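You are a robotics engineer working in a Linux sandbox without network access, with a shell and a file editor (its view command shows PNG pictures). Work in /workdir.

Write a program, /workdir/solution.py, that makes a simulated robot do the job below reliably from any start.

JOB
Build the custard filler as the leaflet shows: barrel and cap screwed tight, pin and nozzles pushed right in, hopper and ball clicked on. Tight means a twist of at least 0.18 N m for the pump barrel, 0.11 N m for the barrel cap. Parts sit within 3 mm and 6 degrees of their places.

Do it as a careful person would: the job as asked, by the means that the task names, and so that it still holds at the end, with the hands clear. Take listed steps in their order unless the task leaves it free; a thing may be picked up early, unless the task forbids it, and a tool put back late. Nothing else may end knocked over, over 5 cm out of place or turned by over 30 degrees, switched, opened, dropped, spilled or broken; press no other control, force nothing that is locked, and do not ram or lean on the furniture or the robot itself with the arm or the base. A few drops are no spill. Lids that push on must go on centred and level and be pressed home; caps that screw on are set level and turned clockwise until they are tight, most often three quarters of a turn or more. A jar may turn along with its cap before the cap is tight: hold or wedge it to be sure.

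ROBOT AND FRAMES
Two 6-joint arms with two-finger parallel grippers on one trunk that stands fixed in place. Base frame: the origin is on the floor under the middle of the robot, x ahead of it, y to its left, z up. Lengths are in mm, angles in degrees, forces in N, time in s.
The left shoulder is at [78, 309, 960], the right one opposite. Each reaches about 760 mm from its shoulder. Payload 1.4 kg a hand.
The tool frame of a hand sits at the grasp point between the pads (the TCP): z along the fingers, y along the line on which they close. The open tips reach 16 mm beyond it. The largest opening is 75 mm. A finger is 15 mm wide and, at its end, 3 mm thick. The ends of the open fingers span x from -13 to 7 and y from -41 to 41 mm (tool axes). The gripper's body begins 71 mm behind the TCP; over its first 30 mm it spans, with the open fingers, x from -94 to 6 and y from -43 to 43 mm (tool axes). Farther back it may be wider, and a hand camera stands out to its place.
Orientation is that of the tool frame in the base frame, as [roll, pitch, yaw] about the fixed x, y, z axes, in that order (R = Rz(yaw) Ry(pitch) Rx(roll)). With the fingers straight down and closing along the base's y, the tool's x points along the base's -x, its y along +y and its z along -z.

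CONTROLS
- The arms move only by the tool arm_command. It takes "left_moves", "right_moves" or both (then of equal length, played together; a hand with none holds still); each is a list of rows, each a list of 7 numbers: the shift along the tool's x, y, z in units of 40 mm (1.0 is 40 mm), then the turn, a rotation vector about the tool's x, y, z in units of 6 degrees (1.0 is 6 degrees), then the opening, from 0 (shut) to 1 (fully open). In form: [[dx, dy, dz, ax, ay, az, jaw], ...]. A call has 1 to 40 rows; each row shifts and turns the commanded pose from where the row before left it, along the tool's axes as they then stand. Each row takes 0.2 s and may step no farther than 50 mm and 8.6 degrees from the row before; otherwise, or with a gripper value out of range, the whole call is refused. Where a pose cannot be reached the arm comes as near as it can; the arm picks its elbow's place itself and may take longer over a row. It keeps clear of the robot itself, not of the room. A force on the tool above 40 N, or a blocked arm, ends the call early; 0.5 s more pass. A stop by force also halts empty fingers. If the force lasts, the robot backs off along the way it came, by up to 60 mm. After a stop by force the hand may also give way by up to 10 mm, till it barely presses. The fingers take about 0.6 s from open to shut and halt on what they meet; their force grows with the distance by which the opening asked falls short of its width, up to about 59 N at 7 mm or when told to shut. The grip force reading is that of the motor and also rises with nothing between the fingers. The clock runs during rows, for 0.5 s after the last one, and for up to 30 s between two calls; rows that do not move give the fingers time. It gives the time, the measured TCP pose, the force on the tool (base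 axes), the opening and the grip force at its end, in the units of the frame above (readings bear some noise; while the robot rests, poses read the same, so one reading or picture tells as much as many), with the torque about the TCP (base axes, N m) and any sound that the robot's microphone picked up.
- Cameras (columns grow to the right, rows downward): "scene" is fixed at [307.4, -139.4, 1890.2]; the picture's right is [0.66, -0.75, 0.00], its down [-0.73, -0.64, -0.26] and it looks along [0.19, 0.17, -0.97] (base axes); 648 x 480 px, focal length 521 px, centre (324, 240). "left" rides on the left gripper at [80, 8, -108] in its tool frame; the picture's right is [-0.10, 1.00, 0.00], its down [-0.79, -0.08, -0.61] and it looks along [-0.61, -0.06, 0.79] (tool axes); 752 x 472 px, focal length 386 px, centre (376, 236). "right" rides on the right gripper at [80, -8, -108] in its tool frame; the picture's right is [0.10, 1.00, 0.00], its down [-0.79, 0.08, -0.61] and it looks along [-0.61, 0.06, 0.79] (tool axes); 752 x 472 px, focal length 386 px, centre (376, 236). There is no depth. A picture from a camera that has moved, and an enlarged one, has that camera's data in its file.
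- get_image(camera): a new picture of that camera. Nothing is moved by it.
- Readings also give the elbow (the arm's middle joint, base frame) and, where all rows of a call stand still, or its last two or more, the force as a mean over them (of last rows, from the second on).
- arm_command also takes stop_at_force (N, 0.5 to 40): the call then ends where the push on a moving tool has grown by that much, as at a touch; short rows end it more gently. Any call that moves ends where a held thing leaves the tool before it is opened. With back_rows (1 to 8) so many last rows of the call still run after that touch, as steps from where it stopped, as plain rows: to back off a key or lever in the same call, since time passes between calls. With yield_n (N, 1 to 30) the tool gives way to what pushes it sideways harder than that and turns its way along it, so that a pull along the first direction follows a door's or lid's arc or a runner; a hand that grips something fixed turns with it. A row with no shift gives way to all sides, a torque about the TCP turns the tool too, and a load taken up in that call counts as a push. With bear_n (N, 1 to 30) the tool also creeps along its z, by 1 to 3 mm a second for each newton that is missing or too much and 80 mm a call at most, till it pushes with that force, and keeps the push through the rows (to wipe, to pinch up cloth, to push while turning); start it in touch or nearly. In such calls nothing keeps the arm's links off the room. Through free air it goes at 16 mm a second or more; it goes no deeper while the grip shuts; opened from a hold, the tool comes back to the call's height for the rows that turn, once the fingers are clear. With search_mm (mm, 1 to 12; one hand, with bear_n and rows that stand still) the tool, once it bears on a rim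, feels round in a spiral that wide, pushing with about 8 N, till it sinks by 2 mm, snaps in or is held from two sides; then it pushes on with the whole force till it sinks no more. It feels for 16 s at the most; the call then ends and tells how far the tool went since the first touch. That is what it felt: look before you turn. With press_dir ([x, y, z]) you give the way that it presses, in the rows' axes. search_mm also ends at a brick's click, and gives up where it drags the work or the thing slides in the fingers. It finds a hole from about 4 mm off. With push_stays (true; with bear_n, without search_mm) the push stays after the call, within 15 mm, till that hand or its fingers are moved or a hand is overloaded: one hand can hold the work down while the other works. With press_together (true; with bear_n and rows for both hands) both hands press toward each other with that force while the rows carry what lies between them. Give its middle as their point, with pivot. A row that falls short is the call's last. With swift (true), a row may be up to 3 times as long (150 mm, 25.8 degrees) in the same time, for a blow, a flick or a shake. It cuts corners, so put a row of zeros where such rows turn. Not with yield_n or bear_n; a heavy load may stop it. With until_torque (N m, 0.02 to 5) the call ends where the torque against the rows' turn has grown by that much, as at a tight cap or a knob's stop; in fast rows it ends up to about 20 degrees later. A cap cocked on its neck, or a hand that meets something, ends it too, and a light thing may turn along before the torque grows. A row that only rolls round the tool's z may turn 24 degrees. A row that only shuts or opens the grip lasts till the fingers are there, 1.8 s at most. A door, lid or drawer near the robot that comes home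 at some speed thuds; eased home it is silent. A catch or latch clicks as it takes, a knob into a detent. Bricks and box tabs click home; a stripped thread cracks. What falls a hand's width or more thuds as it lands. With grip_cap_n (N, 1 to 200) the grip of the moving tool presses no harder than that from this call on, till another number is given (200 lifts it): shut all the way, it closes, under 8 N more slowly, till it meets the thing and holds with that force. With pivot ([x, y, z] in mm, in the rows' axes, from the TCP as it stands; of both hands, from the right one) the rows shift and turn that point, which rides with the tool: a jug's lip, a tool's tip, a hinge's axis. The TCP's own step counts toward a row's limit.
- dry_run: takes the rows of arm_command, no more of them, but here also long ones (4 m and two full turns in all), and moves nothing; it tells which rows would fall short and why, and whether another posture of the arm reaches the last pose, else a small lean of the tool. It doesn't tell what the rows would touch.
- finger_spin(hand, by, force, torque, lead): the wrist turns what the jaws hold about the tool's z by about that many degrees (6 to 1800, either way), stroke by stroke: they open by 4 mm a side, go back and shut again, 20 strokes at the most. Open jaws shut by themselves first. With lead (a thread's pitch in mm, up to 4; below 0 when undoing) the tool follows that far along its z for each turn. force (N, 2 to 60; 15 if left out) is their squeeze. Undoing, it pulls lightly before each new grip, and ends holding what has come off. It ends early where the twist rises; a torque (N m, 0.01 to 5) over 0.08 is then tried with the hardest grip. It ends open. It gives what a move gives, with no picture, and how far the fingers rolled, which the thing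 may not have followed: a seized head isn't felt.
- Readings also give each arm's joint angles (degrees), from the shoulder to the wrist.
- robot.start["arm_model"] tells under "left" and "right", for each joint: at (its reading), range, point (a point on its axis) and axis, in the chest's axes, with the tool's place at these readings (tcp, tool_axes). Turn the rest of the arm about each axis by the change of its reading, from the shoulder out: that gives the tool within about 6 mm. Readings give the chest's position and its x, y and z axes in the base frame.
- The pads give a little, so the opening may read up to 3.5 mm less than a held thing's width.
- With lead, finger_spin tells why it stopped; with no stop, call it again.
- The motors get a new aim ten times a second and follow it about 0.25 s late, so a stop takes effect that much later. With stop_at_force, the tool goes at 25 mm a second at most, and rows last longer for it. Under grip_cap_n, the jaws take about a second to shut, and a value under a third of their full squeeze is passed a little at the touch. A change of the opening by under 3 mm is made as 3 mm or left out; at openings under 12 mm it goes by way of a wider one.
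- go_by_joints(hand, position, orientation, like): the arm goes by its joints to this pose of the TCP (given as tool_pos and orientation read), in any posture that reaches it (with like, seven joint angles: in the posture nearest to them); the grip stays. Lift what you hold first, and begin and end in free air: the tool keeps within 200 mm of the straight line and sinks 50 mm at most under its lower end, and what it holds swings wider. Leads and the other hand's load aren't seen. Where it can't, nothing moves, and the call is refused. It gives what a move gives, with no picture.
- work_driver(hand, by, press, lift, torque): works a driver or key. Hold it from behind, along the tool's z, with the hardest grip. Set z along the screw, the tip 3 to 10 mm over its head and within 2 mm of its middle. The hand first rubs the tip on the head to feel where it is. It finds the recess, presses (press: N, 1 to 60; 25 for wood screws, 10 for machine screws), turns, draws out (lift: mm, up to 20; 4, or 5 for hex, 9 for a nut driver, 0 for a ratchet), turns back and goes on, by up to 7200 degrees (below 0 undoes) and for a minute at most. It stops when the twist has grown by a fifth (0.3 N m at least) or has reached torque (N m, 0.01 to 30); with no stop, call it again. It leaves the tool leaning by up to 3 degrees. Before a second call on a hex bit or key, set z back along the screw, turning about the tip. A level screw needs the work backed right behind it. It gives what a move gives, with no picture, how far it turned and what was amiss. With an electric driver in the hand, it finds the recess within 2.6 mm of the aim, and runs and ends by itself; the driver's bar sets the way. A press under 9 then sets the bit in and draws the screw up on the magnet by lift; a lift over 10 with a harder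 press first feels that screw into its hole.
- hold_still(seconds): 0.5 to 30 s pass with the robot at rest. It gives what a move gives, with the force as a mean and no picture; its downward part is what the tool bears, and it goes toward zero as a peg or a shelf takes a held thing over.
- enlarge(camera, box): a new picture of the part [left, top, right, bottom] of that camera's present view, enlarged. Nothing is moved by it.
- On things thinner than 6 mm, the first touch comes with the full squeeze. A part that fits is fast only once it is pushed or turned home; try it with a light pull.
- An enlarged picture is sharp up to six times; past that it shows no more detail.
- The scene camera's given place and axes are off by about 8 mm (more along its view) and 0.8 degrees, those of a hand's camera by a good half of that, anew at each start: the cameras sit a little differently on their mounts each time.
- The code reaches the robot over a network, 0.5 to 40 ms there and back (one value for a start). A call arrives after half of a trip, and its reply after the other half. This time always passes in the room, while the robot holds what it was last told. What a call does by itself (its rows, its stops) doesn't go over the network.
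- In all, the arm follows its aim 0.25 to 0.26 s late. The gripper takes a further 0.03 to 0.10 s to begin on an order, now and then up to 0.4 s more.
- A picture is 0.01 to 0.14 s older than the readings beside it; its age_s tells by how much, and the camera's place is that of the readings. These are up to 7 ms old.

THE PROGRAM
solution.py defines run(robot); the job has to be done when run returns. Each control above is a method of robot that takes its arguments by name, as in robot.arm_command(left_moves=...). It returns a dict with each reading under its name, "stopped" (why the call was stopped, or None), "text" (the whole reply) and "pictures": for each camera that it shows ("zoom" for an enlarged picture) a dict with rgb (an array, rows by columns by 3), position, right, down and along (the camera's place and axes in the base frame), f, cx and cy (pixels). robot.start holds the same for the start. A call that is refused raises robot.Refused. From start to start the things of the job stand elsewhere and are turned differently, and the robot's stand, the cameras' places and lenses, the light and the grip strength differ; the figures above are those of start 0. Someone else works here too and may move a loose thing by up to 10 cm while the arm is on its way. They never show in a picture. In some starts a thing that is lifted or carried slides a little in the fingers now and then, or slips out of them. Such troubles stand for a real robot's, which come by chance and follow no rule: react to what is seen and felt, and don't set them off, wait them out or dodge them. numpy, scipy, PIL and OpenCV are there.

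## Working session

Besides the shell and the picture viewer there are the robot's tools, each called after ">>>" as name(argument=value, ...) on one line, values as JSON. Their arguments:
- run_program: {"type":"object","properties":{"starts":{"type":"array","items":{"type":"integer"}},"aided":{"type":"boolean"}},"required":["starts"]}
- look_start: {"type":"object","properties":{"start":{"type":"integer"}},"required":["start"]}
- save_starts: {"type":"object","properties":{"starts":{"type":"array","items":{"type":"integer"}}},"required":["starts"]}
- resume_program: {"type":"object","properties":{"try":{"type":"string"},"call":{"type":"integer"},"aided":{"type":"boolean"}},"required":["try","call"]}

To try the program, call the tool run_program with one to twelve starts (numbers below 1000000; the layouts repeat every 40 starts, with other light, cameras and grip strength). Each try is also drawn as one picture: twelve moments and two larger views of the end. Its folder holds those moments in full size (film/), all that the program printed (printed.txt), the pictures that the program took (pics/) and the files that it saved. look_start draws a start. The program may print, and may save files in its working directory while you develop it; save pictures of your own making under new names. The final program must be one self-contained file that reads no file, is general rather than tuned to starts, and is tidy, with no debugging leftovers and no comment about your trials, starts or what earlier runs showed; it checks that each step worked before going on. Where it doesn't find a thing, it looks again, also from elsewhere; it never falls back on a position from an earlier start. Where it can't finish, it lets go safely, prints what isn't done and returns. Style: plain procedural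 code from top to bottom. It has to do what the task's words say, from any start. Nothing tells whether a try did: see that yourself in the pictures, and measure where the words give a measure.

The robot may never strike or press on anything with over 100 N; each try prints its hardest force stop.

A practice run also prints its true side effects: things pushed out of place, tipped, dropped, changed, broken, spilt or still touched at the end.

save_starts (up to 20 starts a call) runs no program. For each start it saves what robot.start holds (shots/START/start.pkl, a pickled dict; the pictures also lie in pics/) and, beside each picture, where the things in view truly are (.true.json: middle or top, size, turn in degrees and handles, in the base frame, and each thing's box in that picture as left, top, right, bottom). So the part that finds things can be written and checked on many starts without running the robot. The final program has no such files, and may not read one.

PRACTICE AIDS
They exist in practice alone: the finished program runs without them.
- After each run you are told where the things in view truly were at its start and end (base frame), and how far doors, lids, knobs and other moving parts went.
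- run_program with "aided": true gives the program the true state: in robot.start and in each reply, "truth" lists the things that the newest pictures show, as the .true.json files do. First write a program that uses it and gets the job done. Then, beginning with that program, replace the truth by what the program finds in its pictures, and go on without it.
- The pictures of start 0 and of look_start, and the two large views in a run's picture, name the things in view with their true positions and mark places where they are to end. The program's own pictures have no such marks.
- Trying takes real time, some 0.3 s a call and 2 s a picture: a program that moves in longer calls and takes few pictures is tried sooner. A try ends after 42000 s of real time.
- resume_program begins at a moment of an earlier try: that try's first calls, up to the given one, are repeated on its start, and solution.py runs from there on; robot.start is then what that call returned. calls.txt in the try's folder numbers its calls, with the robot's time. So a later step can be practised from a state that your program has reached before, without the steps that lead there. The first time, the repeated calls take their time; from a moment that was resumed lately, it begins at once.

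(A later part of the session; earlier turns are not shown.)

```bash
cd /workdir/dev; cat src/a_geometry.py src/b_kit.py
```

```text
"""Builds the custard filler of the leaflet.

The hand cameras find each part by laying a model's edges on the picture. The same fit, with the part in the
fingers and its seat in one view, steers it in, and afterwards tells whether it is home.

Lengths are in mm, angles in degrees, forces in N and torques in N m. Poses are 4 x 4 matrices. The body's frame
has its origin on the board under the post, x toward the pump, y away from the nozzles and z up.
"""
import heapq
import itertools

import cv2
import numpy as np
from scipy.optimize import least_squares
from scipy.spatial import ConvexHull
from scipy.spatial.transform import Rotation


class Trouble(Exception):
    """Something did not go as planned."""


# ---------------------------------------------------------------- poses

X, Y, Z = np.eye(3)


def pose(rotation, position):
    result = np.zeros(np.broadcast_shapes(np.shape(rotation)[:-2], np.shape(position)[:-1]) + (4, 4))
    result[..., :3, :3], result[..., :3, 3], result[..., 3, 3] = rotation, position, 1
    return result


def shift(position):
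    return pose(np.eye(3), position)


def turn(axis, angle=1.0):
    """A turn about an axis through the origin; a list of angles gives a list of poses."""
    return pose(Rotation.from_rotvec(np.multiply.outer(angle, axis), degrees=True).as_matrix(), np.zeros(3))


def inverse(frame):
    back = np.swapaxes(frame[..., :3, :3], -1, -2)
    return pose(back, -(back @ frame[..., :3, 3:])[..., 0])


def carried(frame, points):
    """The points of a frame, given in the frame that holds it."""
    return np.asarray(points, float) @ frame[:3, :3].T + frame[:3, 3]


def twist(numbers):
    """The pose of a shift and a rotation vector."""
    return shift(numbers[:3]) @ turn(numbers[3:6])


def untwist(frame):
    return np.concatenate([frame[..., :3, 3], Rotation.from_matrix(frame[..., :3, :3]).as_rotvec(degrees=True)], -1)


def pointing(heading, tilt):
    """The tool with its fingers tilted from straight down toward a heading, the camera behind them."""
    return turn(Z, heading) @ turn(Y, 180 - tilt)


def heading_of(vector):
    return np.degrees(np.arctan2(vector[1], vector[0]))


def length(vector):
    return np.linalg.norm(vector, axis=-1)


# ---------------------------------------------------------------- shapes: lists of convex or turned solids

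def hull(corners, sharp=True):
    """A convex solid with flat faces. One that is not sharp shows only the edges that lie on its silhouette."""
    corners = np.array(corners, float)
    skin = ConvexHull(corners)
    joins = sorted((*sorted(np.delete(face, k)), i, j) for i, face in enumerate(skin.simplices)
                   for k, j in enumerate(skin.neighbors[i])
                   if j > i and skin.equations[i, :3] @ skin.equations[j, :3] < (0.97 if sharp else 0.9999))
    edges, faces = corners[np.array(joins)[:, :2]], skin.equations[np.array(joins)[:, 2:]]
    return dict(frame=np.eye(4), planes=np.unique(skin.equations.round(5), axis=0), middle=corners.mean(0), opaque=True,
                radius=length(corners - corners.mean(0)).max(), **(dict(lines=edges) if sharp else dict(folds=(edges, faces))))


def box(x0, x1, y0, y1, z0, z1):
    return hull([[x, y, z] for x in (x0, x1) for y in (y0, y1) for z in (z0, z1)])


def rounded(x, y, z, radius):
    """Points round a level rectangle from -x to x and from -y to y, with rounded corners."""
    angles = np.radians([0, 30, 60, 90])
    corner = np.c_[x - radius * (1 - np.cos(angles)), y - radius * (1 - np.sin(angles)), z + 0 * angles]
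    return np.vstack([corner, corner[::-1] * [-1, 1, 1], corner * [-1, -1, 1], corner[::-1] * [1, -1, 1]])


def lathe(profile, frame=np.eye(4), opaque=True):
    """A solid turned about z from (radius, height) corners; a third entry marks a corner that shows no edge."""
    profile = np.array([(*corner, 0)[:3] for corner in profile], float)
    section = np.vstack([profile[:, :2] + nudge for nudge in ([0, 0], [-0.01, 0], [0, 0.01])])
    section[section[:, 0] <= 0, 0] = -50
    low, high = profile[:, 1].min(), profile[:, 1].max()
    return dict(frame=frame, profile=profile, section=ConvexHull(section).equations, middle=Z * (low + high) / 2,
                radius=np.hypot(profile[:, 0].max(), (high - low) / 2), opaque=opaque)


def tube(outer, inner, low, high, frame=np.eye(4), opaque=True):
    return lathe([(inner, low), (outer, low), (outer, high), (inner, high), (inner, low, 1)], frame, opaque)


def sphere(radius, height):
    """A sphere whose middle lies on z, with a flat foot at the origin."""
    angles = np.linspace(-np.arcsin(height / radius), np.pi / 2, 12)
    return dict(lathe([(radius * np.cos(a), height + radius * np.sin(a), 1) for a in angles]), sphere=(radius, height))


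def hoop(radius, wire, height):
    """A level ring of round wire; wire is the wire's radius."""
    return dict(tube(radius + wire, radius - wire, height - wire, height + wire, opaque=False), hoop=(radius, wire, height))


def placed(shape, frame):
    return [{**solid, 'frame': frame @ solid['frame']} for solid in shape]


def distance(shape, points, far=60):
    """About how far the points lie outside a shape, up to far; below zero inside it."""
    flat = points.reshape(-1, 3)
    result = np.full(len(flat), float(far))
    for solid in shape:
        offset = flat - carried(solid['frame'], solid['middle'])
        near = np.flatnonzero(np.einsum('ij,ij->i', offset, offset) < (solid['radius'] + far) ** 2)
        local = carried(np.linalg.inv(solid['frame']), flat[near])
        if 'planes' in solid:
            outside = local @ solid['planes'][:, :3].T + solid['planes'][:, 3]
        else:
            outside = np.c_[length(local[:, :2]), local[:, 2]] @ solid['section'][:, :2].T + solid['section'][:, 2]
        result[near] = np.minimum(result[near], outside.max(1))
    return result.reshape(points.shape[:-1])


def outline(shape, eye, spacing):
    """Points along the edges of a shape as seen from eye, and the directions of those edges.

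    A solid with a weight gets that many times more points.
    """
    points, directions = [np.zeros((0, 3))], [np.zeros((0, 3))]
    for solid in shape:
        frame, lines = solid['frame'], list(solid.get('lines', []))
        local, circles, step = carried(np.linalg.inv(frame), eye), [], spacing / solid.get('weight', 1)
        if 'folds' in solid:
            edges, faces = solid['folds']
            lines.extend(edges[np.prod(faces @ [*local, 1], 1) < 0])
        elif 'sphere' in solid:
            radius, height = solid['sphere']
            sight = local - height * Z
            frame = frame @ pose(Rotation.align_vectors([sight], [Z])[0].as_matrix(), height * Z)
            circles = [(radius * np.sqrt(1 - min(1, radius ** 2 / (sight @ sight))), radius ** 2 / length(sight))]
        elif 'hoop' in solid:
            radius, wire, height = solid['hoop']
            spin = turn(Z, np.linspace(0, 360, int(2 * np.pi * radius / step) + 4)[1:])
            middles, along = radius * spin[:, :3, 0] + height * Z, spin[:, :3, 1]
            across = np.cross(along, local - middles)
            points += [carried(frame, middles + side * across / length(across)[:, None]) for side in (wire, -wire)]
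            directions += [along @ frame[:3, :3].T] * 2
        elif 'profile' in solid:
            circles = [(radius, height) for radius, height, smooth in solid['profile'] if radius > 0 and not smooth]
            for (r0, z0, _), (r1, z1, _) in zip(solid['profile'], solid['profile'][1:]):
                graze = (r0 + (r1 - r0) / (z1 - z0) * (local[2] - z0)) / length(local[:2]) if z1 > z0 + 0.3 else 1
                if abs(graze) < 1:
                    for angle in np.arctan2(local[1], local[0]) + np.array([1, -1]) * np.arccos(graze):
                        lines.append([[r * np.cos(angle), r * np.sin(angle), z] for r, z in ((r0, z0), (r1, z1))])
        for radius, height in circles:
            angles = np.linspace(0, 2 * np.pi, int(2 * np.pi * radius / step) + 4)[1:]
            cos, sin = np.cos(angles), np.sin(angles)
            points.append(carried(frame, np.c_[radius * cos, radius * sin, height + 0 * cos]))
            directions.append(np.c_[-sin, cos, 0 * cos] @ frame[:3, :3].T)
        for line in lines:
            start, end = carried(frame, line)
            count = max(1, int(length(end - start) / step))
            points.append(start + np.outer((np.arange(count) + 0.5) / count, end - start))
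            directions.append(np.tile((end - start) / length(end - start), (count, 1)))
    return np.vstack(points), np.vstack(directions)


def hidden(shape, points, eye, slack):
    """Which points a shape hides from eye, when it is shrunk by slack (or grown, if that is below zero)."""
    result = np.zeros(len(points), bool)
    span = length(eye - points)
    rays = (points - eye) / span[:, None]
    for solid in shape:
        middle = carried(solid['frame'], solid['middle']) - eye
        near = np.flatnonzero(middle @ middle - (rays @ middle) ** 2 < (solid['radius'] + 1 + 2 * abs(slack)) ** 2)
        if not solid['opaque'] or not len(near):
            continue
        back = np.linalg.inv(solid['frame'])
        p = carried(back, points[near])
        v = carried(back, eye) - p
        with np.errstate(divide='ignore', invalid='ignore'):
            if 'planes' in solid:
                speed = v @ solid['planes'][:, :3].T
                t = -(p @ solid['planes'][:, :3].T + solid['planes'][:, 3] + slack) / speed
                result[near] |= np.where(speed < 0, t, 0).max(1).clip(0) < np.where(speed >= 0, t, 1).min(1).clip(None, 1)
                continue
            first = max(6 * slack, 0) / span[near]
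            for (r0, z0, _), (r1, z1, _) in zip(solid['profile'], solid['profile'][1:]):
                if z0 == z1:
                    t = (z0 - p[:, 2]) / v[:, 2]
                    r = length(p[:, :2] + t[:, None] * v[:, :2])
                    result[near] |= (t > first) & (t < 1) & (r >= min(r0, r1)) & (r < max(r0, r1) - slack)
                    continue
                k = (r1 - r0) / (z1 - z0)
                r = r0 + k * (p[:, 2] - z0) - slack * np.sign(z1 - z0) * np.hypot(1, k)
                a = v[:, 0] ** 2 + v[:, 1] ** 2 - (k * v[:, 2]) ** 2
                b = p[:, 0] * v[:, 0] + p[:, 1] * v[:, 1] - r * k * v[:, 2]
                root = np.sqrt(b * b - a * (p[:, 0] ** 2 + p[:, 1] ** 2 - r * r))
                for t in ((-b - root) / a, (-b + root) / a):
                    z = p[:, 2] + t * v[:, 2]
                    result[near] |= (t > first) & (t < 1) & (z > min(z0, z1)) & (z < max(z0, z1))
    return result


# ---------------------------------------------------------------- the kit

ALONG_Y = turn(X, -90)
INLET, PUMP = -80, 70
BODY = [
    box(-119.4, 124.4, -129.3, 39.2, 2.2, 11.6), box(-109.6, 103.9, -31, 31, 11.6, 61.5),
    *[lathe([(16.9, 61.5), (16.9, 79.5, 1), (15.6, 82), (11.9, 82), (11.9, 70, 1), (0, 70)], shift([x, 0, 0]))
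      for x in (INLET, PUMP)],
    *[lathe([(0, -31), (8.9, -31, 1), (8.9, -56), (11.2, -56), (11.2, -31)], shift([x, 0, 43.6]) @ ALONG_Y)
      for x in (35, 85)],
    box(-11.8, 11.8, -15.7, 15.7, 61.5, 185.6), box(-15, -11.8, -15.7, 15.7, 170.6, 206),
    box(-11.8, 11.8, -15.7, -8.7, 185.6, 206), box(-11.8, 11.8, 8.7, 15.7, 185.6, 206),
    lathe([(5, -15.7)], shift([0, 0, 194]) @ ALONG_Y),
    *[box(20, 100, y - 1.4, y + 1.4, 11.6, 16.6) for y in (-123.7, -60.5)],
    *[box(x - 1.5, x + 1.5, -121.2, -63, 11.6, 16.6) for x in (6.5, 113.5)]]

# Upright parts have their origin in the middle of their foot, the handle in its hole, and the pin and the nozzles
# in the shoulder that seats, with y along the way in. rest: the origin's height over the board. axis: what the part
# is round about. colour: the logarithms of red / green, blue / green and brightness, each against the board's wood.
KIT = {
    'hopper': dict(rest=0, axis=Z, colour=(-0.08, 0.08, 0.0), shape=[
        lathe([(0, 0), (21.9, 0), (21.9, 32, 1)]),
        lathe([(0, 32), (21.9, 32, 1), (52.4, 82.7, 1), (52.4, 108.8), (49, 108.8), (49, 83, 1), (0, 83)])]),
    'lid': dict(rest=0, axis=Z, colour=(-0.75, 0.25, 0.0), shape=[
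        lathe([(0, 7), (54, 7), (54, 10.4), (0, 10.4)]), lathe([(0, 10.4), (50, 10.4, 1), (0, 12)]),
        lathe([(0, 11.6), (9.9, 11.6), (12, 27.9), (10.3, 30), (0, 30)])]),
    'tray': dict(rest=0, axis=None, colour=(-0.12, 0.22, -1.1), shape=[
        dict(hull(np.vstack([rounded(50 - k, 28.1 - k, z, 5.7 - k) for k, z in ((2.3, 0), (0, 2.3), (0, 15.8), (2.2, 18))]), False),
             lines=np.roll(rounded(47.6, 26.3, 18, 3), 1, 0).reshape(4, 4, 3)[:, :2])]),
    'handle': dict(rest=16, axis=None, colour=(-0.11, 0.18, -0.2), shape=[
        box(-10.7, 127.8, -7.6, 7.6, -7.67, 7.67),
        dict(lathe([(3.9, 7.7), (3.9, 21.7, 1), (2.5, 24), (0, 24)], shift([118.2, 0, 0])), weight=3),
        *[dict(lathe([(5, y)], ALONG_Y), weight=3) for y in (-7.6, 7.6)]]),
    'cap': dict(rest=0, axis=Z, colour=(-0.11, 0.2, -0.9), shape=[
        lathe([(0, 0.2), (27.65, 0.2), (27.65, 18), (6.9, 18), (6.9, 12, 1), (0, 12)])]),
    'ball': dict(rest=0, axis=Z, colour=(0.8, 0.15, -0.9), shape=[sphere(16.5, 15)]),
    'ring': dict(rest=7, axis=Z, colour=(-0.6, -0.25, -0.5), shape=[
        lathe([(18, 0.4), (24, 0.4), (24, 7.35), (23.45, 8), (18.6, 8), (18, 7.35, 1), (18, 0.4, 1)])]),
    'collar': dict(rest=0, axis=Z, colour=(0.05, -0.75, -0.2), shape=[
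        lathe([(6.65, 0.4), (13, 0.2), (13, 13.2), (12.45, 14), (7.6, 14), (6.65, 12.7), (6.65, 0.4, 1)])]),
    'cone': dict(rest=0, axis=Z, colour=(-0.38, 0.68, -0.8), shape=[
        lathe([(0, 0), (8.5, 0), (10, 2, 1), (10, 6), (0, 6)]), lathe([(5.95, 6), (5.95, 23, 1), (5.1, 25), (0, 25)])]),
    'pin': dict(rest=20, axis=Y, colour=(0.09, -0.58, -0.3), shape=[
        lathe([(0, -16), (7.87, -16), (8.8, -14.85), (8.8, -0.2), (0, -0.2)], ALONG_Y),
        lathe([(3.98, 0), (3.98, 36.6), (1.5, 42), (0, 42)], ALONG_Y)]),
    'nozzle': dict(rest=20, axis=Y, colour=(-0.13, 0.2, 0.15), shape=[
        lathe([(0, -18.1), (5.9, -18.1), (9.8, -14), (9.8, 0), (0, 0)], ALONG_Y),
        lathe([(7, 0), (7, 22.5), (0, 22.5)], ALONG_Y),
        lathe([(0, -60.6), (2, -60.6), (3.05, -56.3), (3.05, -18.1)], ALONG_Y)]),
    'piston': dict(rest=0, axis=Z, colour=(-0.11, 0.2, 0.0), shape=[
        lathe([(0, 0.1), (16.5, 0.1), (16.5, 13.9), (0, 13.9)]),
        lathe([(6, 13.9), (6, 70.6, 1), (5.15, 73), (0, 73)])]),
    'spring': dict(rest=0, axis=Z, colour=(-0.1, 0.18, -0.1), shape=[
        hoop(14.35, 1.16, 1.6), hoop(14.35, 1.16, 28.4), lathe([(0, 2.4), (15.3, 2.4, 1), (15.3, 27.6, 1), (0, 27.6)], opaque=False)]),
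    'barrel': dict(rest=0, axis=Z, colour=(-0.1, 0.15, -0.1), shape=[tube(22, 19.2, 0.2, 75, opaque=False)]),
}


def kind(name):
    return KIT[name.split()[0]]


def filling(shape, low, high, count):
    """Points spread evenly over where the distance from a shape lies between low and high."""
    edges = outline(shape, np.array([300.0, 200, 100]), 3)[0]
    points = np.random.default_rng(0).uniform(edges.min(0) - max(high, 0), edges.max(0) + max(high, 0), (6000, 3))
    gap = distance(shape, points)
    return points[(gap > low) & (gap < high)][:count]


def grounded(part, at):
    """A pose of a part, raised or lowered until it just touches the level z = 0."""
    return shift(-carried(at, part['edges'])[:, 2].min() * Z) @ at


# The tilts about x in which a part may lie after a fall.
FALLS = dict(hopper=(70,), handle=(0, 90, -90), ring=(0,), collar=(90,), cone=(103,), pin=(-7,), nozzle=(0,),
             piston=(100,), spring=(90,), barrel=(90,))

for key, part in KIT.items():
    part['inside'], part['around'] = filling(part['shape'], -99, -0.5, 24), filling(part['shape'], 6, 12, 24)
    part['skin'], part['edges'] = filling(part['shape'], -2, 0, 60), outline(part['shape'], 500 * X, 1)[0]
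    part['opaque'] = part['shape'][0]['opaque']
    part['middle'], part['foot'] = part['skin'].mean(0), grounded(part, np.eye(4))
    part['lies'] = [shift(part['rest'] * Z)] + [grounded(part, turn(X, tilt)) for tilt in FALLS.get(key, ())]
```

```bash
cd /workdir/dev; cat src/d_arm.py
```

```text
# ---------------------------------------------------------------- the robot and the room

SIDE, OTHER = {'left': 1, 'right': -1}, {'left': 'right', 'right': 'left'}
LOWEST, HIGHEST = np.array([[-148, -88, 29, -88, 2, -118], [173, 118, 175, 88, 178, 118]])
FOREARM, CROOK = np.hypot(245, 60), np.degrees(np.arctan2(60, 245))
STIFFNESS = np.radians([80, 80, 80, 10, 10, 10])  # N m for each degree that a joint is short of its aim
FRICTION_LAG = np.array([0.27, 0.8, 0.8, 0.6, 0.4, 0.45])
STRAIN = 172  # an aim much farther than this from the tool counts as a blocked arm
BACKLASH = np.array([0.17, 0, 0, 0, 0.12, 0])
HOME = np.array([-20, -8, 100, 80, 90, 0.0])
STAND = [box(-90, 190, -420, 420, 825, 895), tube(30, 0, 895, 1900, shift([-20, 0, 0])),
         *[tube(55, 0, 895, 1050, shift([60, y, 0])) for y in (-300, 300)]]

KNUCKLE = [(7.9, 0, -13), (7.9, 6.4, -13), (-29.5, 0, -12), (-29.5, 3, -13)]
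HEEL = [(8.7, 0, -56), (8.7, 24, -56), (-39, 0, -27), (-39, 24, -56)]
FINGER = [KNUCKLE + [(7.2, 0, 15.5), (7.2, 2.2, 14.2), (-4.7, 0, 16.5), (-4, 2.2, 15.5)],
          KNUCKLE + HEEL + [(8.7, 18, -42.6)], HEEL + [(-94, 0, -43), (-94, 0, -56), (-94, 24, -56)]]
FINGERS = {side: [hull(np.array(piece) * [1, side, 1]) for piece in FINGER] for side in (1, -1)}
PALM = box(-95, 9, -62, 62, -101, -55)
FINGER_POINTS = np.unique(np.vstack([outline(FINGERS[1][:1], Z, 8)[0], outline(FINGERS[1][1:], Z, 22)[0],
                                     *FINGER]).round(), axis=0)
HAND_BALLS = np.array([(x, y, -83, 14) for x in range(-82, 0, 19) for y in (-31, -10, 10, 31)]
                      + [(-44, 0, -120, 44), (-44, 0, -166, 44), (85, 0, -114, 26), (55, 0, -128, 16), (25, 0, -138, 16)])
FINGER_EDGES = [[(7.22, 2.11, 14.13), (7.88, 6.34, -12.82), (8.67, 17.89, -42.58)],
                [(-4.7, -0.11, 16.44), (-16.85, -0.15, 2.89), (-28.4, 0.45, -11.04), (-38.96, 0.57, -26.72)],
                [(7.22, 2.11, 14.13), (6.76, 0, 15.3), (-4.7, -0.11, 16.44)]]

# What the program knows. world: the poses of the body and the board, of the loose parts, and (in the body's frame)
# of the fitted ones. arms: each arm's aim, readings and calibration, and what it holds.
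controls = None
world = {}
arms = {}


def links(hand, joints):
    """The frames that the six joints carry, and last the tool's; the joints' axes are in joint_axes."""
    joints = np.asarray(joints, float) - [0, 0, 90, 0, 90, 0]
    origins = [(60, 300 * SIDE[hand], 960), (20, 0, 0), (0, 0, 264), (245, 0, 60), (74, 0, 0), (0, 0, 0)]
    frames = [np.eye(4)]
    for k, (origin, axis) in enumerate(zip(origins, joint_axes(hand))):
        frames.append(frames[-1] @ shift(origin) @ turn(axis, joints[..., k]))
    return frames[1:] + [frames[-1] @ shift([166.3, 0, -44]) @ turn(Y, 90)]


def joint_axes(hand):
    return [-SIDE[hand] * Z, Y, Y, Y, SIDE[hand] * Z, -SIDE[hand] * X]


def joints_for(hand, tool):
    """The joint angles for a pose of the tool. Out of reach, the elbow comes out a little past its limit."""
    side = SIDE[hand]
    x, y, z, position = np.moveaxis(tool[..., :3, :], -1, 0)
    wrist = position - 166.3 * z - 44 * x - [60, 300 * side, 960]
    heading = np.arctan2(wrist[..., 1], wrist[..., 0])
    ahead = np.stack([np.cos(heading), np.sin(heading), 0 * heading], -1)
    pitch = np.arctan2((z * ahead).sum(-1), z[..., 2]) % (2 * np.pi)
    yaw = np.arcsin(np.cross(ahead, z)[..., 2].clip(-1, 1))
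    out, up = length(wrist[..., :2]) - 20 - 74 * np.sin(pitch), wrist[..., 2] - 74 * np.cos(pitch)
    elbow = np.arccos(((out ** 2 + up ** 2 - 264 ** 2 - FOREARM ** 2) / (2 * 264 * FOREARM)).clip(-1, 0.977))
    shoulder = np.arctan2(out, up) - np.arctan2(FOREARM * np.sin(elbow), 264 + FOREARM * np.cos(elbow))
    top = np.sin(pitch)[..., None] * Z - np.cos(pitch)[..., None] * ahead
    roll = np.arctan2((top * y).sum(-1), -(top * x).sum(-1))
    angles = [-side * heading, shoulder, elbow, pitch - shoulder - elbow, side * yaw, -side * roll]
    return np.degrees(np.stack(angles, -1)) + [0, 0, CROOK, -CROOK, 90, 0]


def room_in_joints(joints):
    """How far the joints are from their limits."""
    return np.minimum(joints - LOWEST, HIGHEST - joints).min(-1)


def tool_of(hand):
    return links(hand, arms[hand]['joints'] + arms[hand]['offsets'])[-1]


def hand_shape(gap):
    return [PALM] + [solid for side in (1, -1) for solid in placed(FINGERS[side], shift([0, side * gap / 2, 0]))]


def arm_balls(frames):
    """The middles and radii of balls that cover the forearm, the wrist and the hand without its fingers."""
    balls = [(2, (245 * k / 6, 0, 60 * k / 6, 42)) for k in range(7)] + [(3, (35, 0, 50, 40)), (3, (74, 0, 62, 40))]
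    balls += [(6, ball) for ball in HAND_BALLS]
    middles = np.stack([frames[k][..., :3, :] @ [*ball[:3], 1] for k, ball in balls], -2)
    return middles, np.array([ball[3] for _, ball in balls])


def arm_shape(hand, joints, gap, margin=0):
    """The shape of a forearm and its hand."""
    frames = links(hand, joints)
    balls = [placed([sphere(radius + margin, radius + margin)], shift(middle - (radius + margin) * Z))[0]
             for middle, radius in zip(*arm_balls(frames))]
    return balls + placed(hand_shape(gap), frames[6])


def things(without=()):
    """The shape of the body and of all parts that stand about or are fitted."""
    poses = {**world['loose'], **{name: world['body'] @ seat for name, seat in world['fitted'].items()}}
    shape = [] if 'body' in without else placed(BODY, world['body'])
    return shape + [solid for name, at in poses.items() if name not in without
                    for solid in placed(kind(name)['shape'], at)]


def clearance(hand, joints, gap, shape, load=np.zeros((0, 3)), touch=False):
    """For each posture: how far the arm, and a load (points in the tool's frame), keep from a shape and the room.

    Fingertips that are to touch something only count when they go into it.
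    """
    frames = links(hand, joints)
    fingers = FINGER_POINTS + [0, gap / 2, 0]
    local, (middles, radii) = np.vstack([fingers, fingers * [1, -1, 1], load]), arm_balls(frames)
    points = np.hstack([middles, local @ frames[6][:, :3, :3].transpose(0, 2, 1) + frames[6][:, None, :3, 3]])
    other_arm = arms[OTHER[hand]]['stays'] or [box(-100, 300, *np.sort(-SIDE[hand] * np.array([220, 460])), 915, 1350)]
    on_board = carried(inverse(world['board']), points)
    leaflet = np.maximum(180 + 0.3 * on_board[..., 2] - on_board[..., 1], on_board[..., 2] - 300)
    gaps = np.minimum.reduce([distance(shape + world['unseen'] + STAND, points, 80), on_board[..., 2], leaflet,
                              distance(other_arm, points, 100) - 20])
    tips = np.r_[0 * radii, local[:, 2] >= 0] * touch
    return (gaps + tips * (18 + 3 * gaps) - np.r_[radii, np.zeros(len(local))]).min(1)


# ---------------------------------------------------------------- moving
# The joints are springs with friction. Each move therefore aims a little past its goal, by the lag that the joint
# last showed in that direction, and a push is made by aiming as far past the contact as the force takes.

def note(reply):
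    """Takes in the readings of a reply."""
    world['snaps'] += 'snap' in str(reply.get('heard'))
    for hand, arm in arms.items():
        rotation = Rotation.from_euler('xyz', reply[hand + '_orientation'], degrees=True).as_matrix()
        angles = np.delete(reply[hand + '_joint angles'], 2)
        # The pose reading is finer than the angle readings, except where the elbow is almost straight.
        errors = untwist(inverse(links(hand, angles + np.eye(7, 6))[-1]) @ pose(rotation, reply[hand + '_tool_pos']))
        errors *= [0.4, 0.4, 0.4, 1, 1, 1]
        slopes = errors[6] - errors[:6]
        arm['read'] = angles + np.linalg.solve(slopes @ slopes.T + np.eye(6), slopes @ errors[6])
        arm['joints'] = np.clip(arm.get('joints', arm['read']), arm['read'] - BACKLASH, arm['read'] + BACKLASH)
        arm['gap'] = reply[hand + '_finger_gap']
        arm['force'] = np.array(reply.get(hand + '_mean force') or reply[hand + '_force'])
        arm['torque'] = np.array(reply[hand + '_ft_torque'])
    return reply


def set_aim(hand, joints):
    """Goes to a posture close by with the absolute command, after which the arm's aim is known exactly."""
    tool = links(hand, joints)[-1]
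    angles = Rotation.from_matrix(tool[:3, :3]).as_euler('xyz', degrees=True)
    note(controls.go_by_joints(hand=hand, position=tool[:3, 3].tolist(), orientation=angles.tolist()))
    arms[hand].update(aim=np.array(joints), aim_known=True, rested=False)


def on_aim(hand):
    """In free air: whether the arm follows its aim as it should."""
    return arms[hand]['aim_known'] and np.abs(arms[hand]['aim'] - arms[hand]['read']).max() < 2.5


def play(hand, aims, **options):
    """Runs through the aims (joint angles), a row for each. Gives the last reply."""
    arm, path = arms[hand], [arms[hand]['aim']]
    arm['rested'] = False
    for aim in np.clip(aims, LOWEST - 5 * np.eye(6)[2], HIGHEST):
        step = untwist(inverse(links(hand, path[-1])[-1]) @ links(hand, aim)[-1])
        path.extend(np.linspace(path[-1], aim, int(max(length(step[:3]) / 44, length(step[3:]) / 7.8)) + 2)[1:])
    tools = links(hand, path)[-1]
    rows = np.c_[untwist(inverse(tools[:-1]) @ tools[1:]) / [40, 40, 40, 6, 6, 6], [arm['jaw'] / 75] * (len(path) - 1)]
    for first in range(0, len(rows), 40):
        reply = note(controls.arm_command(**{hand + '_moves': rows[first:first + 40].tolist()}, **options))
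        if reply['stopped']:
            for either in arms.values():  # a stop drops the aims of both arms
                either.update(aim=either['read'], aim_known=False)
            return reply
        arm['aim_known'] &= 'out of reach' not in reply['text']
    arm['aim'] = path[-1]
    return reply


def resting(hand):
    """The aim that leaves each joint where it is, in the middle of what its friction holds."""
    return arms[hand]['read'] + (arms[hand]['lag'][0] - arms[hand]['lag'][1]) / 2


def relax(hand):
    """Takes any push off."""
    arm = arms[hand]
    play(hand, np.linspace(arm['aim'], resting(hand), 8 if np.abs(arm['aim'] - arm['read']).max() > 5 else 2)[1:])


def open_jaw(hand, opening):
    if arms[hand]['held']:
        relax(hand)
    arms[hand].update(jaw=min(opening, 75), held=None)
    play(hand, [arms[hand]['aim']])


def shut_jaw(hand, force):
    play(hand, [resting(hand)])
    arms[hand]['jaw'] = 0
    play(hand, [arms[hand]['aim']], grip_cap_n=force)


def follow(hand, path, **options):
    """Moves along true postures, leading each joint by its lag."""
    arm = arms[hand]
    path = np.vstack([arm['joints'], path - arm['offsets']])
    steps, moving = np.diff(path, axis=0), np.abs(path - path[0]).max(0) > 0.12
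    ways = np.where(np.abs(steps) > 0.01, np.sign(steps), np.sign(path[-1] - path[0]))
    aims = path[1:] + ways * (np.where(ways > 0, *arm['lag']) + BACKLASH)
    reply = play(hand, np.where(moving, [*aims, aims[-1]], resting(hand)), **options)
    return reply, ways[-1] * (np.abs(path[-1] - path[0]) > 0.6)


def glide(hand, goal, speed=60, learn=False, **options):
    """Moves the tool in a straight line. In free air it can learn the joints' lag on the way."""
    arm, start = arms[hand], tool_of(hand)
    step = untwist(inverse(start) @ goal)
    count = int(max(length(step[:3]), 4 * length(step[3:])) / (0.2 * speed)) + 1
    tools = np.array([start @ twist(step * k / count) for k in range(1, count + 1)])
    reply, ways = follow(hand, joints_for(hand, tools), **options)
    log('    glide', (joints_for(hand, goal) - joints_for(hand, start)).round(1), 'err', (joints_for(hand, goal) - arm['joints'] - arm['offsets']).round(2), 'aim-read', (arm['aim'] - arm['read']).round(2), 'L' * learn)  #dev
    if learn and on_aim(hand):
        lag = np.clip((arm['aim'] - arm['read']) * ways, -1, 2)
        arm['lag'] += 0.5 * np.array([ways > 0, ways < 0]) * (lag - arm['lag'])
    return reply


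def settle(hand, goal, way=-Z):
    """Comes to rest at a pose after a short run-up in every joint, ready to go on along way."""
    if not on_aim(hand):
        log('RESYNC', (arms[hand]['aim'] - arms[hand]['read']).round(1))  #dev
        set_aim(hand, arms[hand]['read'])
    joints = joints_for(hand, goal)
    run_up = joints - joints_for(hand, shift(-12 * way) @ goal)
    run_up = np.where(run_up < -0.02, -1, 1) * np.maximum(np.abs(run_up), [0.45, 0.8, 0.8, 0.8, 0.8, 0.8])
    follow(hand, np.linspace(arms[hand]['joints'] + arms[hand]['offsets'], joints - run_up, 3)[1:])
    glide(hand, goal, 35, learn=True)


def descend(hand, goal):
    """Comes down to a pose. On the last bit the joints already bear on their friction, and follow one to one."""
    arm = arms[hand]
    glide(hand, shift(5 * Z) @ goal, 40)
    play(hand, [arm['aim'] + joints_for(hand, goal) - arm['joints'] - arm['offsets']] * 2)


def levers(hand, point):
    """How far a point of the hand moves for a degree of each joint, and about which axes it turns."""
    frames = links(hand, arms[hand]['joints'] + arms[hand]['offsets'])
    axes = np.array([frame[:3, :3] @ axis for frame, axis in zip(frames, joint_axes(hand))])
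    return np.radians(np.cross(axes, point - np.array(frames[:6])[:, :3, 3])), axes


def trim(hand, point, target):
    """Sets the wrist so that the shoulder alone will bring a point of the tool down onto a target.

    Joints at rest stay stuck, which makes this finer than a move of the whole arm.
    """
    arm, extra = arms[hand], np.zeros(6)
    for count in range(7):
        here = carried(tool_of(hand), point)
        moves, needed = levers(hand, here)[0], np.zeros(6)
        needed[[1, 3, 4]] = np.linalg.solve(moves[[1, 3, 4]].T, target - here)
        misses = length(moves[:, :2]) * np.abs(needed) * [0, 0, 0, 1, 1, 0]
        log('    trim', (needed * length(moves[:, :2]))[3:5].round(2), (here - target)[2].round(1))  #dev
        if misses.max() < 0.5 + 0.1 * count:
            return
        if count == 0:
            ways = np.where(needed < 0, -1, 1)
            lags = np.where(ways > 0, *arm['lag']) + BACKLASH
        extra += 0.5 * needed * (count > 0) * (misses > 0.45)
        goal = arm['joints'] + needed + extra
        aims = [goal - ways * (lags + 0.8)] * 2 + [goal + ways * lags] * 2
        play(hand, np.where(misses > 0.45, aims, resting(hand)))


def push(hand, tool, point, forces, **options):
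    """Aims at a pose of the tool, and past it by what it takes to push at a point with each force in turn."""
    arm, joints = arms[hand], joints_for(hand, tool)
    ways = np.clip(20 * (joints_for(hand, shift(forces[0] / length(forces[0])) @ tool) - joints), -1, 1)
    bends = np.asarray(forces) @ np.degrees(levers(hand, point)[0]).T / 1000 / STIFFNESS
    return play(hand, joints - arm['offsets'] + ways * np.where(ways > 0, *arm['lag']) + bends, **options)


def backward(tool):
    """The level direction from the fingers toward the camera's side."""
    direction = (tool[:3, 0] - tool[:3, 2]) * [1, 1, 0]
    return direction / length(direction)


def load_of(hand):
    arm = arms[hand]
    return carried(arm['grip'], kind(arm['held'])['skin']) if arm['held'] else np.zeros((0, 3))


def route(hand, goal):
    """Postures that lead to a goal posture clear of everything, going up and over where need be.

    A load is kept over the board as far as that can be done.
    """
    arm, shape, load = arms[hand], things(), load_of(hand)
    nodes = [arm['joints'] + arm['offsets'], goal]
    ends = links(hand, nodes)[-1]
    end_room = clearance(hand, nodes, arm['gap'], shape, load)
    cruise = world['board'][2, 3] + 125 + length(load).max(initial=20).clip(None, 70)  # over the tallest loose part
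    for tool, posture in zip(ends, list(nodes)):
        inward = ([60, 300 * SIDE[hand], 0] - tool[:3, 3]) * [1, 1, 0]
        for up in (0, 40, 90, 150, 220):
            for aside in (0 * Z, 0.12 * inward, 0.3 * inward, -0.3 * inward, 60 * backward(tool),
                          (45 + up / 2) * SIDE[hand] * Y)[up == 0:]:
                nodes.append(np.clip(joints_for(hand, shift(up * Z + aside) @ tool), LOWEST + 3, HIGHEST - 3))
        nodes.append(np.r_[posture[0], HOME[1:]])
    tools, gaps = links(hand, nodes)[-1], {}
    overboard = np.maximum(0, -110 - carried(inverse(world['board']), tools[:, :3, 3])[:, 1]) * bool(arm['held'])

    def span(a, b):
        return length(tools[a, :3, 3] - tools[b, :3, 3]) + 2 * np.abs(nodes[a] - nodes[b]).max()

    def free(a, b, widening, climb):
        """Whether the way climbs enough from both ends, and is clear by a margin that widens with the distance from them."""
        joints = np.linspace(nodes[a], nodes[b], int(span(a, b) / 18) + 2)
        points = links(hand, joints)[-1][:, :3, 3]
        offsets = points[:, None] - ends[:, :3, 3]
        if any(points[:, 2] < np.minimum(cruise, (ends[:, 2, 3] - 15 + climb * length(offsets[..., :2])).min(1))):
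            return False
        if (a, b) not in gaps:
            gaps[a, b] = clearance(hand, joints, arm['gap'], shape, load)
        return all(gaps[a, b] >= np.minimum(26, (end_room - 2 + widening * length(offsets)).min(1)))

    for demands in ((0.15, 0.6), (0.06, 0.6), (0.06, 0.25), (0, 0.25)):
        queue, reached = [(0, 0, [0])], set()
        while queue:
            _, so_far, way = heapq.heappop(queue)
            if way[-1] in reached or (way[1:] and not free(*sorted(way[-2:]), *demands)):
                continue
            if way[-1] == 1:
                return [nodes[k] for k in way]
            reached.add(way[-1])
            for k in set(range(len(nodes))) - reached:
                cost = so_far + span(way[-1], k) + 30 + 8 * overboard[k] * (k != 1)
                heapq.heappush(queue, (cost + 1.5 * span(k, 1), cost, way + [k]))
    raise Trouble('there is no free way for the %s arm' % hand)


def travel(hand, goal):
    """Goes to a pose of the tool, or to a posture, by a free way. The other arm goes home first, unless it has to stay."""
    arm, other = arms[hand], arms[OTHER[hand]]
    if not other['home'] and not other['stays']:
        travel(OTHER[hand], HOME)
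    if not on_aim(hand):
        log('RESYNC', (arm['aim'] - arm['read']).round(1))  #dev
        set_aim(hand, arm['read'])
    posture = goal if goal is HOME else joints_for(hand, goal)
    if room_in_joints(posture) < -2:
        raise Trouble('the %s arm cannot reach where it has to go' % hand)
    stops, path = route(hand, posture), []
    for a, b in zip(stops, stops[1:]):
        step = untwist(inverse(links(hand, a)[-1]) @ links(hand, b)[-1])
        count = int(max(length(step[:3]) / 30, length(step[3:]) / 5.5, np.abs(b - a).max() / 7)) + 2
        share = np.arange(1, count + 1) / count
        path.extend(a + np.outer(share - np.sin(2 * np.pi * share) / 10, b - a))
    arm['home'] = False
    reply, _ = follow(hand, np.array(path))
    if reply['stopped']:
        raise Trouble('the %s arm %s' % (hand, reply['stopped']))
    arm['home'] = goal is HOME
```

```bash
cd /workdir/dev; cat src/e_looking.py
```

```text
# ---------------------------------------------------------------- looking

BODY_MIDDLE = np.array([0, -20, 60.0])
BODY_INSIDE = filling(BODY, -99, 0, 100)
BOARD = box(-455, 475, -185, 140, -100, 0)


def camera_pose(picture):
    return pose(np.array([picture['right'], picture['down'], picture['along']]).T, picture['position'])


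def snap(camera, points=None):
    """A picture from a camera, or an enlarged one that takes in the given points."""
    if camera in arms and not arms[camera].get('rested'):
        note(controls.hold_still(seconds=0.5))
        arms[camera]['rested'] = True
    if points is None:
        picture = controls.get_image(camera=camera)['pictures'][camera]
    else:
        whole = {**world['cameras'][camera], 'pose': eye_of(camera)}
        size = np.array([whole['cx'], whole['cy']])
        pixels = project(whole, points)
        half = size * np.clip((np.ptp(pixels, axis=0) / 2 / size).max(), 0.3, 0.95)
        middle = np.clip((pixels.min(0) + pixels.max(0)) / 2, half, 2 * size - half)
        window = [int(round(edge)) for edge in (*(middle - half), *(middle + half))]
        picture = controls.enlarge(camera=camera, box=window)['pictures']['zoom']
    picture = dict(picture, pose=eye_of(camera), hand=[])
    if camera in arms:
        picture['hand'] = placed(hand_shape(arms[camera]['gap']), tool_of(camera))
    return picture


def eye_of(camera):
    return tool_of(camera) @ arms[camera]['mount'] if camera in arms else camera_pose(world['cameras'][camera])


def corners(middle, radius):
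    return middle + radius * np.vstack([np.eye(3), -np.eye(3)])


def viewpoint(hand, target, away, tilt, swing=0, roll=0):
    """A free pose from which the hand's camera sees a point past the fingers, from about that far and at about that tilt."""
    heading = heading_of(target[:2] - [60, 300 * SIDE[hand]]) + swing
    for more, less in sorted(itertools.product((0, 40, 80, -40, 130, -80, 190, 260, -120), (0, 15, 30, 45)),
                             key=lambda change: max(change[0], -2 * change[0]) + 7 * change[1]):
        eye = shift(target) @ pointing(heading, tilt - less) @ turn(Z, roll) @ shift((away + more) * np.array([0.45, 0, -0.89]))
        tool = eye @ shift(-arms[hand]['mount'][:3, 3])
        joints = joints_for(hand, tool)
        if (room_in_joints(joints) > 8 and clearance(hand, [joints], 75, things())[0] > 35
                and not hidden(STAND, target[None], eye[:3, 3], -20)[0]):
            return tool
    return None


def find_body():
    """Seeks the body all over the scene camera's picture, by its edges."""
    picture = snap('scene')
    places = np.array([[x, y, 750.0] for x in range(150, 800, 9) for y in range(-650, 650, 9)])
    places = places[in_view(picture, places, [])]
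    tiles, candidates = np.unique(places[:, :2] // 330, axis=0, return_inverse=True)[1], []
    for tile in (places[tiles == k] for k in range(tiles.max() + 1)):
        for yaw in range(0, 360, 8):
            at = shift(tile.mean(0)) @ turn(Z, yaw)
            points, _, normals = visible_edges(picture, placed(BODY[:6], at), [], 9)
            if len(points) > 40:
                pixels = project(picture, tile[:, None] + (points - at[:3, 3]))
                scores = edge_score(picture, pixels, normals, 2) / len(points)
                candidates.append((scores.max(), shift(tile[scores.argmax()]) @ turn(Z, yaw)))
    fits = [fit([picture], BODY, at, at, [6, 6, 12, 0.5, 0.5, 3])
            for _, at in sorted(candidates, key=lambda candidate: -candidate[0])[:10]]
    at = max(fits, key=lambda result: result[1])[0]
    close = snap('scene', corners(carried(at, BODY_MIDDLE), 170))
    at, quality = fit([close], BODY, at, at, [4, 4, 12, 0.6, 0.6, 1.5])
    return shift(at[:3, 3]) @ turn(Z, heading_of(at[:, 0])), quality


def calibrate_camera(hand, pictures):
    """Finds where the camera sits on the hand, from the open fingers in its pictures."""
    arm = arms[hand]
    lines = [(np.array(edge[k:k + 2]) + [0, arm['gap'] / 2, 0]) * [1, side, 1]
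             for side in (1, -1) for edge in FINGER_EDGES for k in range(len(edge) - 1)]
    shape = [dict(frame=np.eye(4), lines=lines, middle=np.zeros(3), radius=0, opaque=False)]
    pictures = [dict(picture, pose=arm['mount'], hand=[]) for picture in pictures]
    error, quality = fit(pictures, shape, np.eye(4), arm['mount'], [4, 4, 4, 0.4, 0.4, 0.4])
    if quality > 0.35:
        arm['mount'] = inverse(error) @ arm['mount']


def calibrate_joints(views, first_guess):
    """Finds the offsets of the joint readings and the body's pose that explain the hand cameras' views of it."""
    def misfit(numbers):
        body, errors = first_guess @ shift(numbers[12:15]) @ turn(Z, numbers[15]), []
        for hand, joints, seen in views:
            eye = links(hand, joints + numbers[:12].reshape(2, 6)[list(SIDE).index(hand)])[-1] @ arms[hand]['mount']
            errors.extend(untwist(inverse(body @ shift(BODY_MIDDLE)) @ eye @ seen @ shift(BODY_MIDDLE)) * [1, 1, 1, 5, 5, 5])
        return np.r_[errors, numbers / ([1.5] * 12 + [15, 15, 15, 1.5])]

    numbers = least_squares(misfit, np.zeros(16), loss='soft_l1', f_scale=2).x
    arms['left']['offsets'], arms['right']['offsets'] = numbers[:6], numbers[6:12]
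    world['body'] = world['board'] = first_guess @ shift(numbers[12:15]) @ turn(Z, numbers[15])


def nearer_hand(point):
    return min(SIDE, key=lambda hand: length(point[:2] - [60, 300 * SIDE[hand]]))


def mind_unseen():
    """Keeps the arms as high over the board as the tallest part whose place is not known."""
    height = max(np.ptp(kind(name)['edges'][:, 2]) for name in SEATS if name not in {**world['loose'], **world['fitted']})
    world['unseen'] = placed([box(-500, 520, -200, 150, 0, height + 5)], world['board'])


def look_at(target, *view):
    """A list with an enlarged picture of a point from the nearer hand, or an empty one if that has no such view."""
    hand = nearer_hand(target)
    tool = viewpoint(hand, target, *view)
    if tool is None or arms[hand]['held']:
        return []
    if arms[hand]['jaw'] < 75:
        open_jaw(hand, 75)
    travel(hand, tool)
    return [dict(snap(hand, corners(target, 75)), wood=wood_colour(snap(hand)))]


def calibrate(hand, views, first_guess):
    """Looks at the body and the board from several sides, to correct the hand's camera and joint readings."""
    pictures, known = [], 0
    for x, *view in ((0, 400, 15), (0, 270, 45, 0, -20), (0, 290, 35, 30), (0, 290, 35, -30, 15), (0, 380, 45),
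                     (0, 450, 55, 0, 20), (0, 450, 40, -20), (-220, 380, 10), (-370, 340, 20, 15), (-340, 340, 20, -20),
                     (220, 380, 10), (370, 340, 20, -15), (340, 340, 20, 20)):
        target = carried(world['body'], BODY_MIDDLE if x == 0 else [x, 10, 20])
        tool = viewpoint(hand, target, *view) if (known < 4 if x == 0 else nearer_hand(target) == hand) else None
        if tool is None:
            continue
        travel(hand, tool)
        settle(hand, tool)
        pictures.append(dict(snap(hand), joints=arms[hand]['joints']))
        if in_view(pictures[-1], carried(world['body'], BODY_INSIDE), []).mean() < 0.4:
            continue
        seen, middle = world['body'], world['body'] @ shift(BODY_MIDDLE)
        for spread in ([6, 6, 6, 1, 1, 1] if known else [16, 16, 16, 2.5, 2.5, 2.5], [3, 3, 3, 0.7, 0.7, 0.7]):
            seen, quality = fit(pictures[-1:], BODY, seen, middle, spread)
        if quality > 0.45:
            known += 1
            views.append((hand, arms[hand]['joints'], inverse(pictures[-1]['pose']) @ seen))
            calibrate_joints(views, first_guess)
    if not views:
        raise Trouble('the %s camera does not find the body' % hand)
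    calibrate_camera(hand, pictures)
    calibrate_joints(views, first_guess)
    return pictures


def wood_colour(picture):
    wood = carried(world['board'], np.mgrid[-440:450:12, -170:120:12, 0:1].reshape(3, -1).T)
    wood = wood[in_view(picture, wood, things() + STAND)]
    return np.median(colours(picture, wood), 0) if len(wood) >= 10 else None


def likeness(picture, part):
    """A copy of the picture whose colours tell how much each pixel has the colour of a part."""
    colours(picture, Z)
    off = (picture['colours'] - picture['wood'] - part['colour']) / (0.3 * np.abs(part['colour']) + [0.07, 0.05, 0.45])
    return dict(picture, colours=np.exp(-0.5 * (off ** 2).sum(2)))


def contrast(like, part, at, places=np.zeros(3)):
    """How much more a part's colour shows inside its outline than around it, with its pose shifted to each place."""
    return sum(sign * colours(like, places[..., None, :] + carried(at, part[key])).mean(-1)
               for sign, key in ((1, 'inside'), (-1, 'around')))


def peg_shows(pictures, at):
    """How well the handle's peg and hole are found. Only they tell which way round it lies."""
    bar, *rest = kind('handle')['shape']
    return fit(pictures, rest, at, at, [0.7] * 3 + [0] * 3, placed([bar], at))[1]


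def confirm(views, name, at, slope):
    """Fits a loose part in the views that show it best. Gives its pose, and how well its edges and colour agree."""
    part, others, worths = kind(name), things([name]) + STAND, []
    shares = [in_view(picture, carried(at, part['skin']), others).mean() for picture, _ in views]
    order = np.argsort([length(picture['pose'][:3, 3] - at[:3, 3]) for picture, _ in views])
    for picture, like in [views[k] for k in order if shares[k] > max(0.4, max(shares) - 0.15 - slope)][:3]:
        wide = 4 + 0.15 * length(part['skin'] - part['middle']).max() * (not worths)
        spread = [wide, wide, 1.5 + slope / 4, slope, slope, 0 if part['axis'] is Z and at[2, 2] > 0.9 else wide / 2 + slope]
        frame, sides, results = shift(carried(at, part['middle'])) @ turn(Z, heading_of(at[:, 0])), [0], []
        if name == 'handle':  # its long edges are all alike, so it is tried from side to side
            sides, spread = (0, -7, 7, -14, 14)[:3 if worths else 5], [wide, 2, 1.5 + slope / 4, slope, slope / 3, 1 + slope / 2]
        for side in sides:
            found, worth = fit([picture], part['shape'], shift(side * frame[:3, 1]) @ at, frame, spread, others)
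            worth += 0.4 * (peg_shows([picture], found) - 0.3) if name == 'handle' else 0
            results.append((worth + 0.5 * contrast(like, part, found), found))
        worth, found = max(results, key=lambda result: result[0])
        at, worths = found if worth > max(worths, default=0) else at, sorted(worths + [worth])[-2:]
    apart = distance(others, carried(at, part['skin'])).min() > -1 - slope / 2
    return at, apart * (sum(worths) + 0.1) / (len(worths) + 0.25)


def views_of(pictures, name):
    return [(picture, likeness(picture, kind(name))) for picture in pictures if picture['wood'] is not None]


def search(pictures, name, fallen):
    """Seeks a part in pictures. Gives a pose, and how well it fits.

    A part that stands on the board as it was laid out is sought by its colour. One that may have fallen is sought in
    every lie, on the table and on the body too, and by its edges as well.
    """
    part, others, views = kind(name), things([name]) + STAND, views_of(pictures, name)
    step = 90 if not fallen else 6 if name == 'handle' else 15
    facings = np.array([world['board'] @ turn(Z, yaw) @ lie for lie in part['lies'][:None if fallen else 1]
                        for yaw in range(0, 360, 360 if part['axis'] is Z and lie[2, 2] > 0.9 else step)])
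    middles = facings[:, :3] @ [*part['middle'], 1]
    facings = shift(-middles * [1, 1, 0] - world['board'][2, 3] * Z) @ facings
    places = np.mgrid[-560:580:4, -290:200:4, 0:1].reshape(3, -1).T
    inland = -distance([BOARD], places - 50 * Z)
    places = carried(world['board'], places - np.outer(12 * (inland < 0), Z))[(inland > 15) | fallen]
    for level, rise in ((6, 11.6), (30, 50)):  # on the body's plate and block
        places[distance(placed(BODY[:2], world['body']), places + level * Z) < 0, 2] += rise * fallen
    up = (middles[:, 2].min() - world['board'][2, 3]) * Z
    places = places[distance(others, places + up) > (2 if fallen else 8)]
    scores, counts = np.zeros((len(facings), len(places))), np.full(len(places), 0.3)
    for picture, like in views:
        seen = in_view(picture, places + up, others)
        counts += seen
        if not fallen:
            seen &= colours(dict(like, colours=cv2.dilate(like['colours'], np.ones((25, 25)))), places + up) > 0.4
        for facing, row in zip(facings, scores if seen.any() else ()):
            row[seen] += contrast(like, part, facing, places[seen])
            if fallen:
                centre = np.median(places[seen], 0)
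                points, _, normals = visible_edges(dict(picture, hand=[]), placed(part['shape'], shift(centre) @ facing), [], 12)
                pixels = project(picture, places[seen, None] + (points - centre))
                row[seen] += 1.5 * edge_score(picture, pixels, normals, 6) / (len(points) + 5)
    results = []
    for k in peaks(places, scores.max(0) / counts, 20, 3 if fallen else 6):
        near = np.flatnonzero(length(places - places[k]) < 13)
        for way in peaks(facings[:, :3, :3].reshape(-1, 9), scores[:, near].max(1), 0.6, 4 if fallen else 2):
            at = shift(places[near[(scores[way] / counts)[near].argmax()]]) @ facings[way]
            results.append(confirm(views, name, at, 8 * fallen))
    return max(results, key=lambda result: max(result[1], 0.5), default=(None, 0))  # of poor fits, the likeliest place


def find_again(name, near):
    """Seeks a part in close pictures of spot after spot, the nearest first. Two views have to agree on it."""
    world['loose'].pop(name, None)
    mind_unseen()
    spots = carried(world['board'], np.mgrid[-495:530:113, -230:131:90, 10:11].reshape(3, -1).T)
    spots = np.vstack([[*near[:2], spots[0, 2]], spots])
    ways, best = ((250, 15, 0), (250, 35, 25), (250, 35, -25)), (None, 0.5)
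    for count, (spot, k) in enumerate(sorted(itertools.product(spots, range(3)),
                                             key=lambda look: length(look[0] - spots[0]) + 140 * look[1])[:70]):
        pictures = look_at(spot, *ways[k])
        at, worth = search(pictures, name, True)
        if worth > best[1]:
            middle = carried(at, kind(name)['middle'])
            more = next(filter(None, (look_at(middle, *way) for way in (ways[k - 1], ways[k - 2], (300, 22, 12), (300, 22, -12)))), [])
            results = [confirm(views_of(pictures + more, name), name, guess, 8) for guess in (at, search(more, name, True)[0])
                       if guess is not None and length(carried(guess, kind(name)['middle']) - middle) < 25]
            best = max([best] + [(at, worth * (1 if more else 0.85)) for at, worth in results], key=lambda result: result[1])
            log('  candidate', name, count, round(worth, 2), [round(result[1], 2) for result in results])  #dev
        if best[1] > max(0.59 if kind(name)['opaque'] else 0.51, 0.66 - 0.015 * count):
            break
    world['unseen'] = []
    if best[0] is None:
        raise Trouble('the %s is not to be found' % name)
    world['loose'][name] = best[0]


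def get_ready():
    """Finds the body, calibrates both arms on it, and finds the parts."""
    world.update(cameras=controls.start['pictures'], loose={}, fitted={}, unseen=[], cradles=[], snaps=0, clicked=set())
    for hand in SIDE:
        arms[hand] = dict(offsets=np.zeros(6), lag=np.array([FRICTION_LAG] * 2), jaw=75, held=None, home=True, stays=[])
    note(controls.start)
    for hand, arm in arms.items():
        arm['mount'] = inverse(tool_of(hand)) @ camera_pose(world['cameras'][hand])
    for swing in (0, -50, 45):
        for hand in SIDE:
            set_aim(hand, HOME + [swing, 0, 0, 0, 0, 0])
        at, quality = find_body()
        if quality > 0.42:
            break
    else:
        raise Trouble('the filler body is not to be seen')
    for hand in SIDE if swing else ():
        set_aim(hand, HOME)
    world.update(body=at, board=at, body_in_scene=at, body_lost=False)
    mind_unseen()
    views = []
    pictures = {hand: calibrate(hand, views, at) for hand in SIDE}
    for hand, arm in arms.items():
        for picture in pictures[hand]:
            tool = links(hand, picture['joints'] + arm['offsets'])[-1]
            picture.update(pose=tool @ arm['mount'], hand=placed(hand_shape(75), tool))
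            picture['wood'] = wood_colour(picture)
    doubtful = {}
    for name in sorted(SEATS, key=lambda name: list(KIT).index(name.split()[0])):  # the plainest first
        found, worth = search(pictures['left'] + pictures['right'], name, False)
        (world['loose'] if worth > 0.63 else doubtful)[name] = world['board'] if found is None else found
    for name, guess in doubtful.items():
        find_again(name, carried(guess, kind(name)['middle']))
    world['cradles'] = things(['body'] + [name for name in SEATS if not kind(name)['rest']])
    world['unseen'] = []
```

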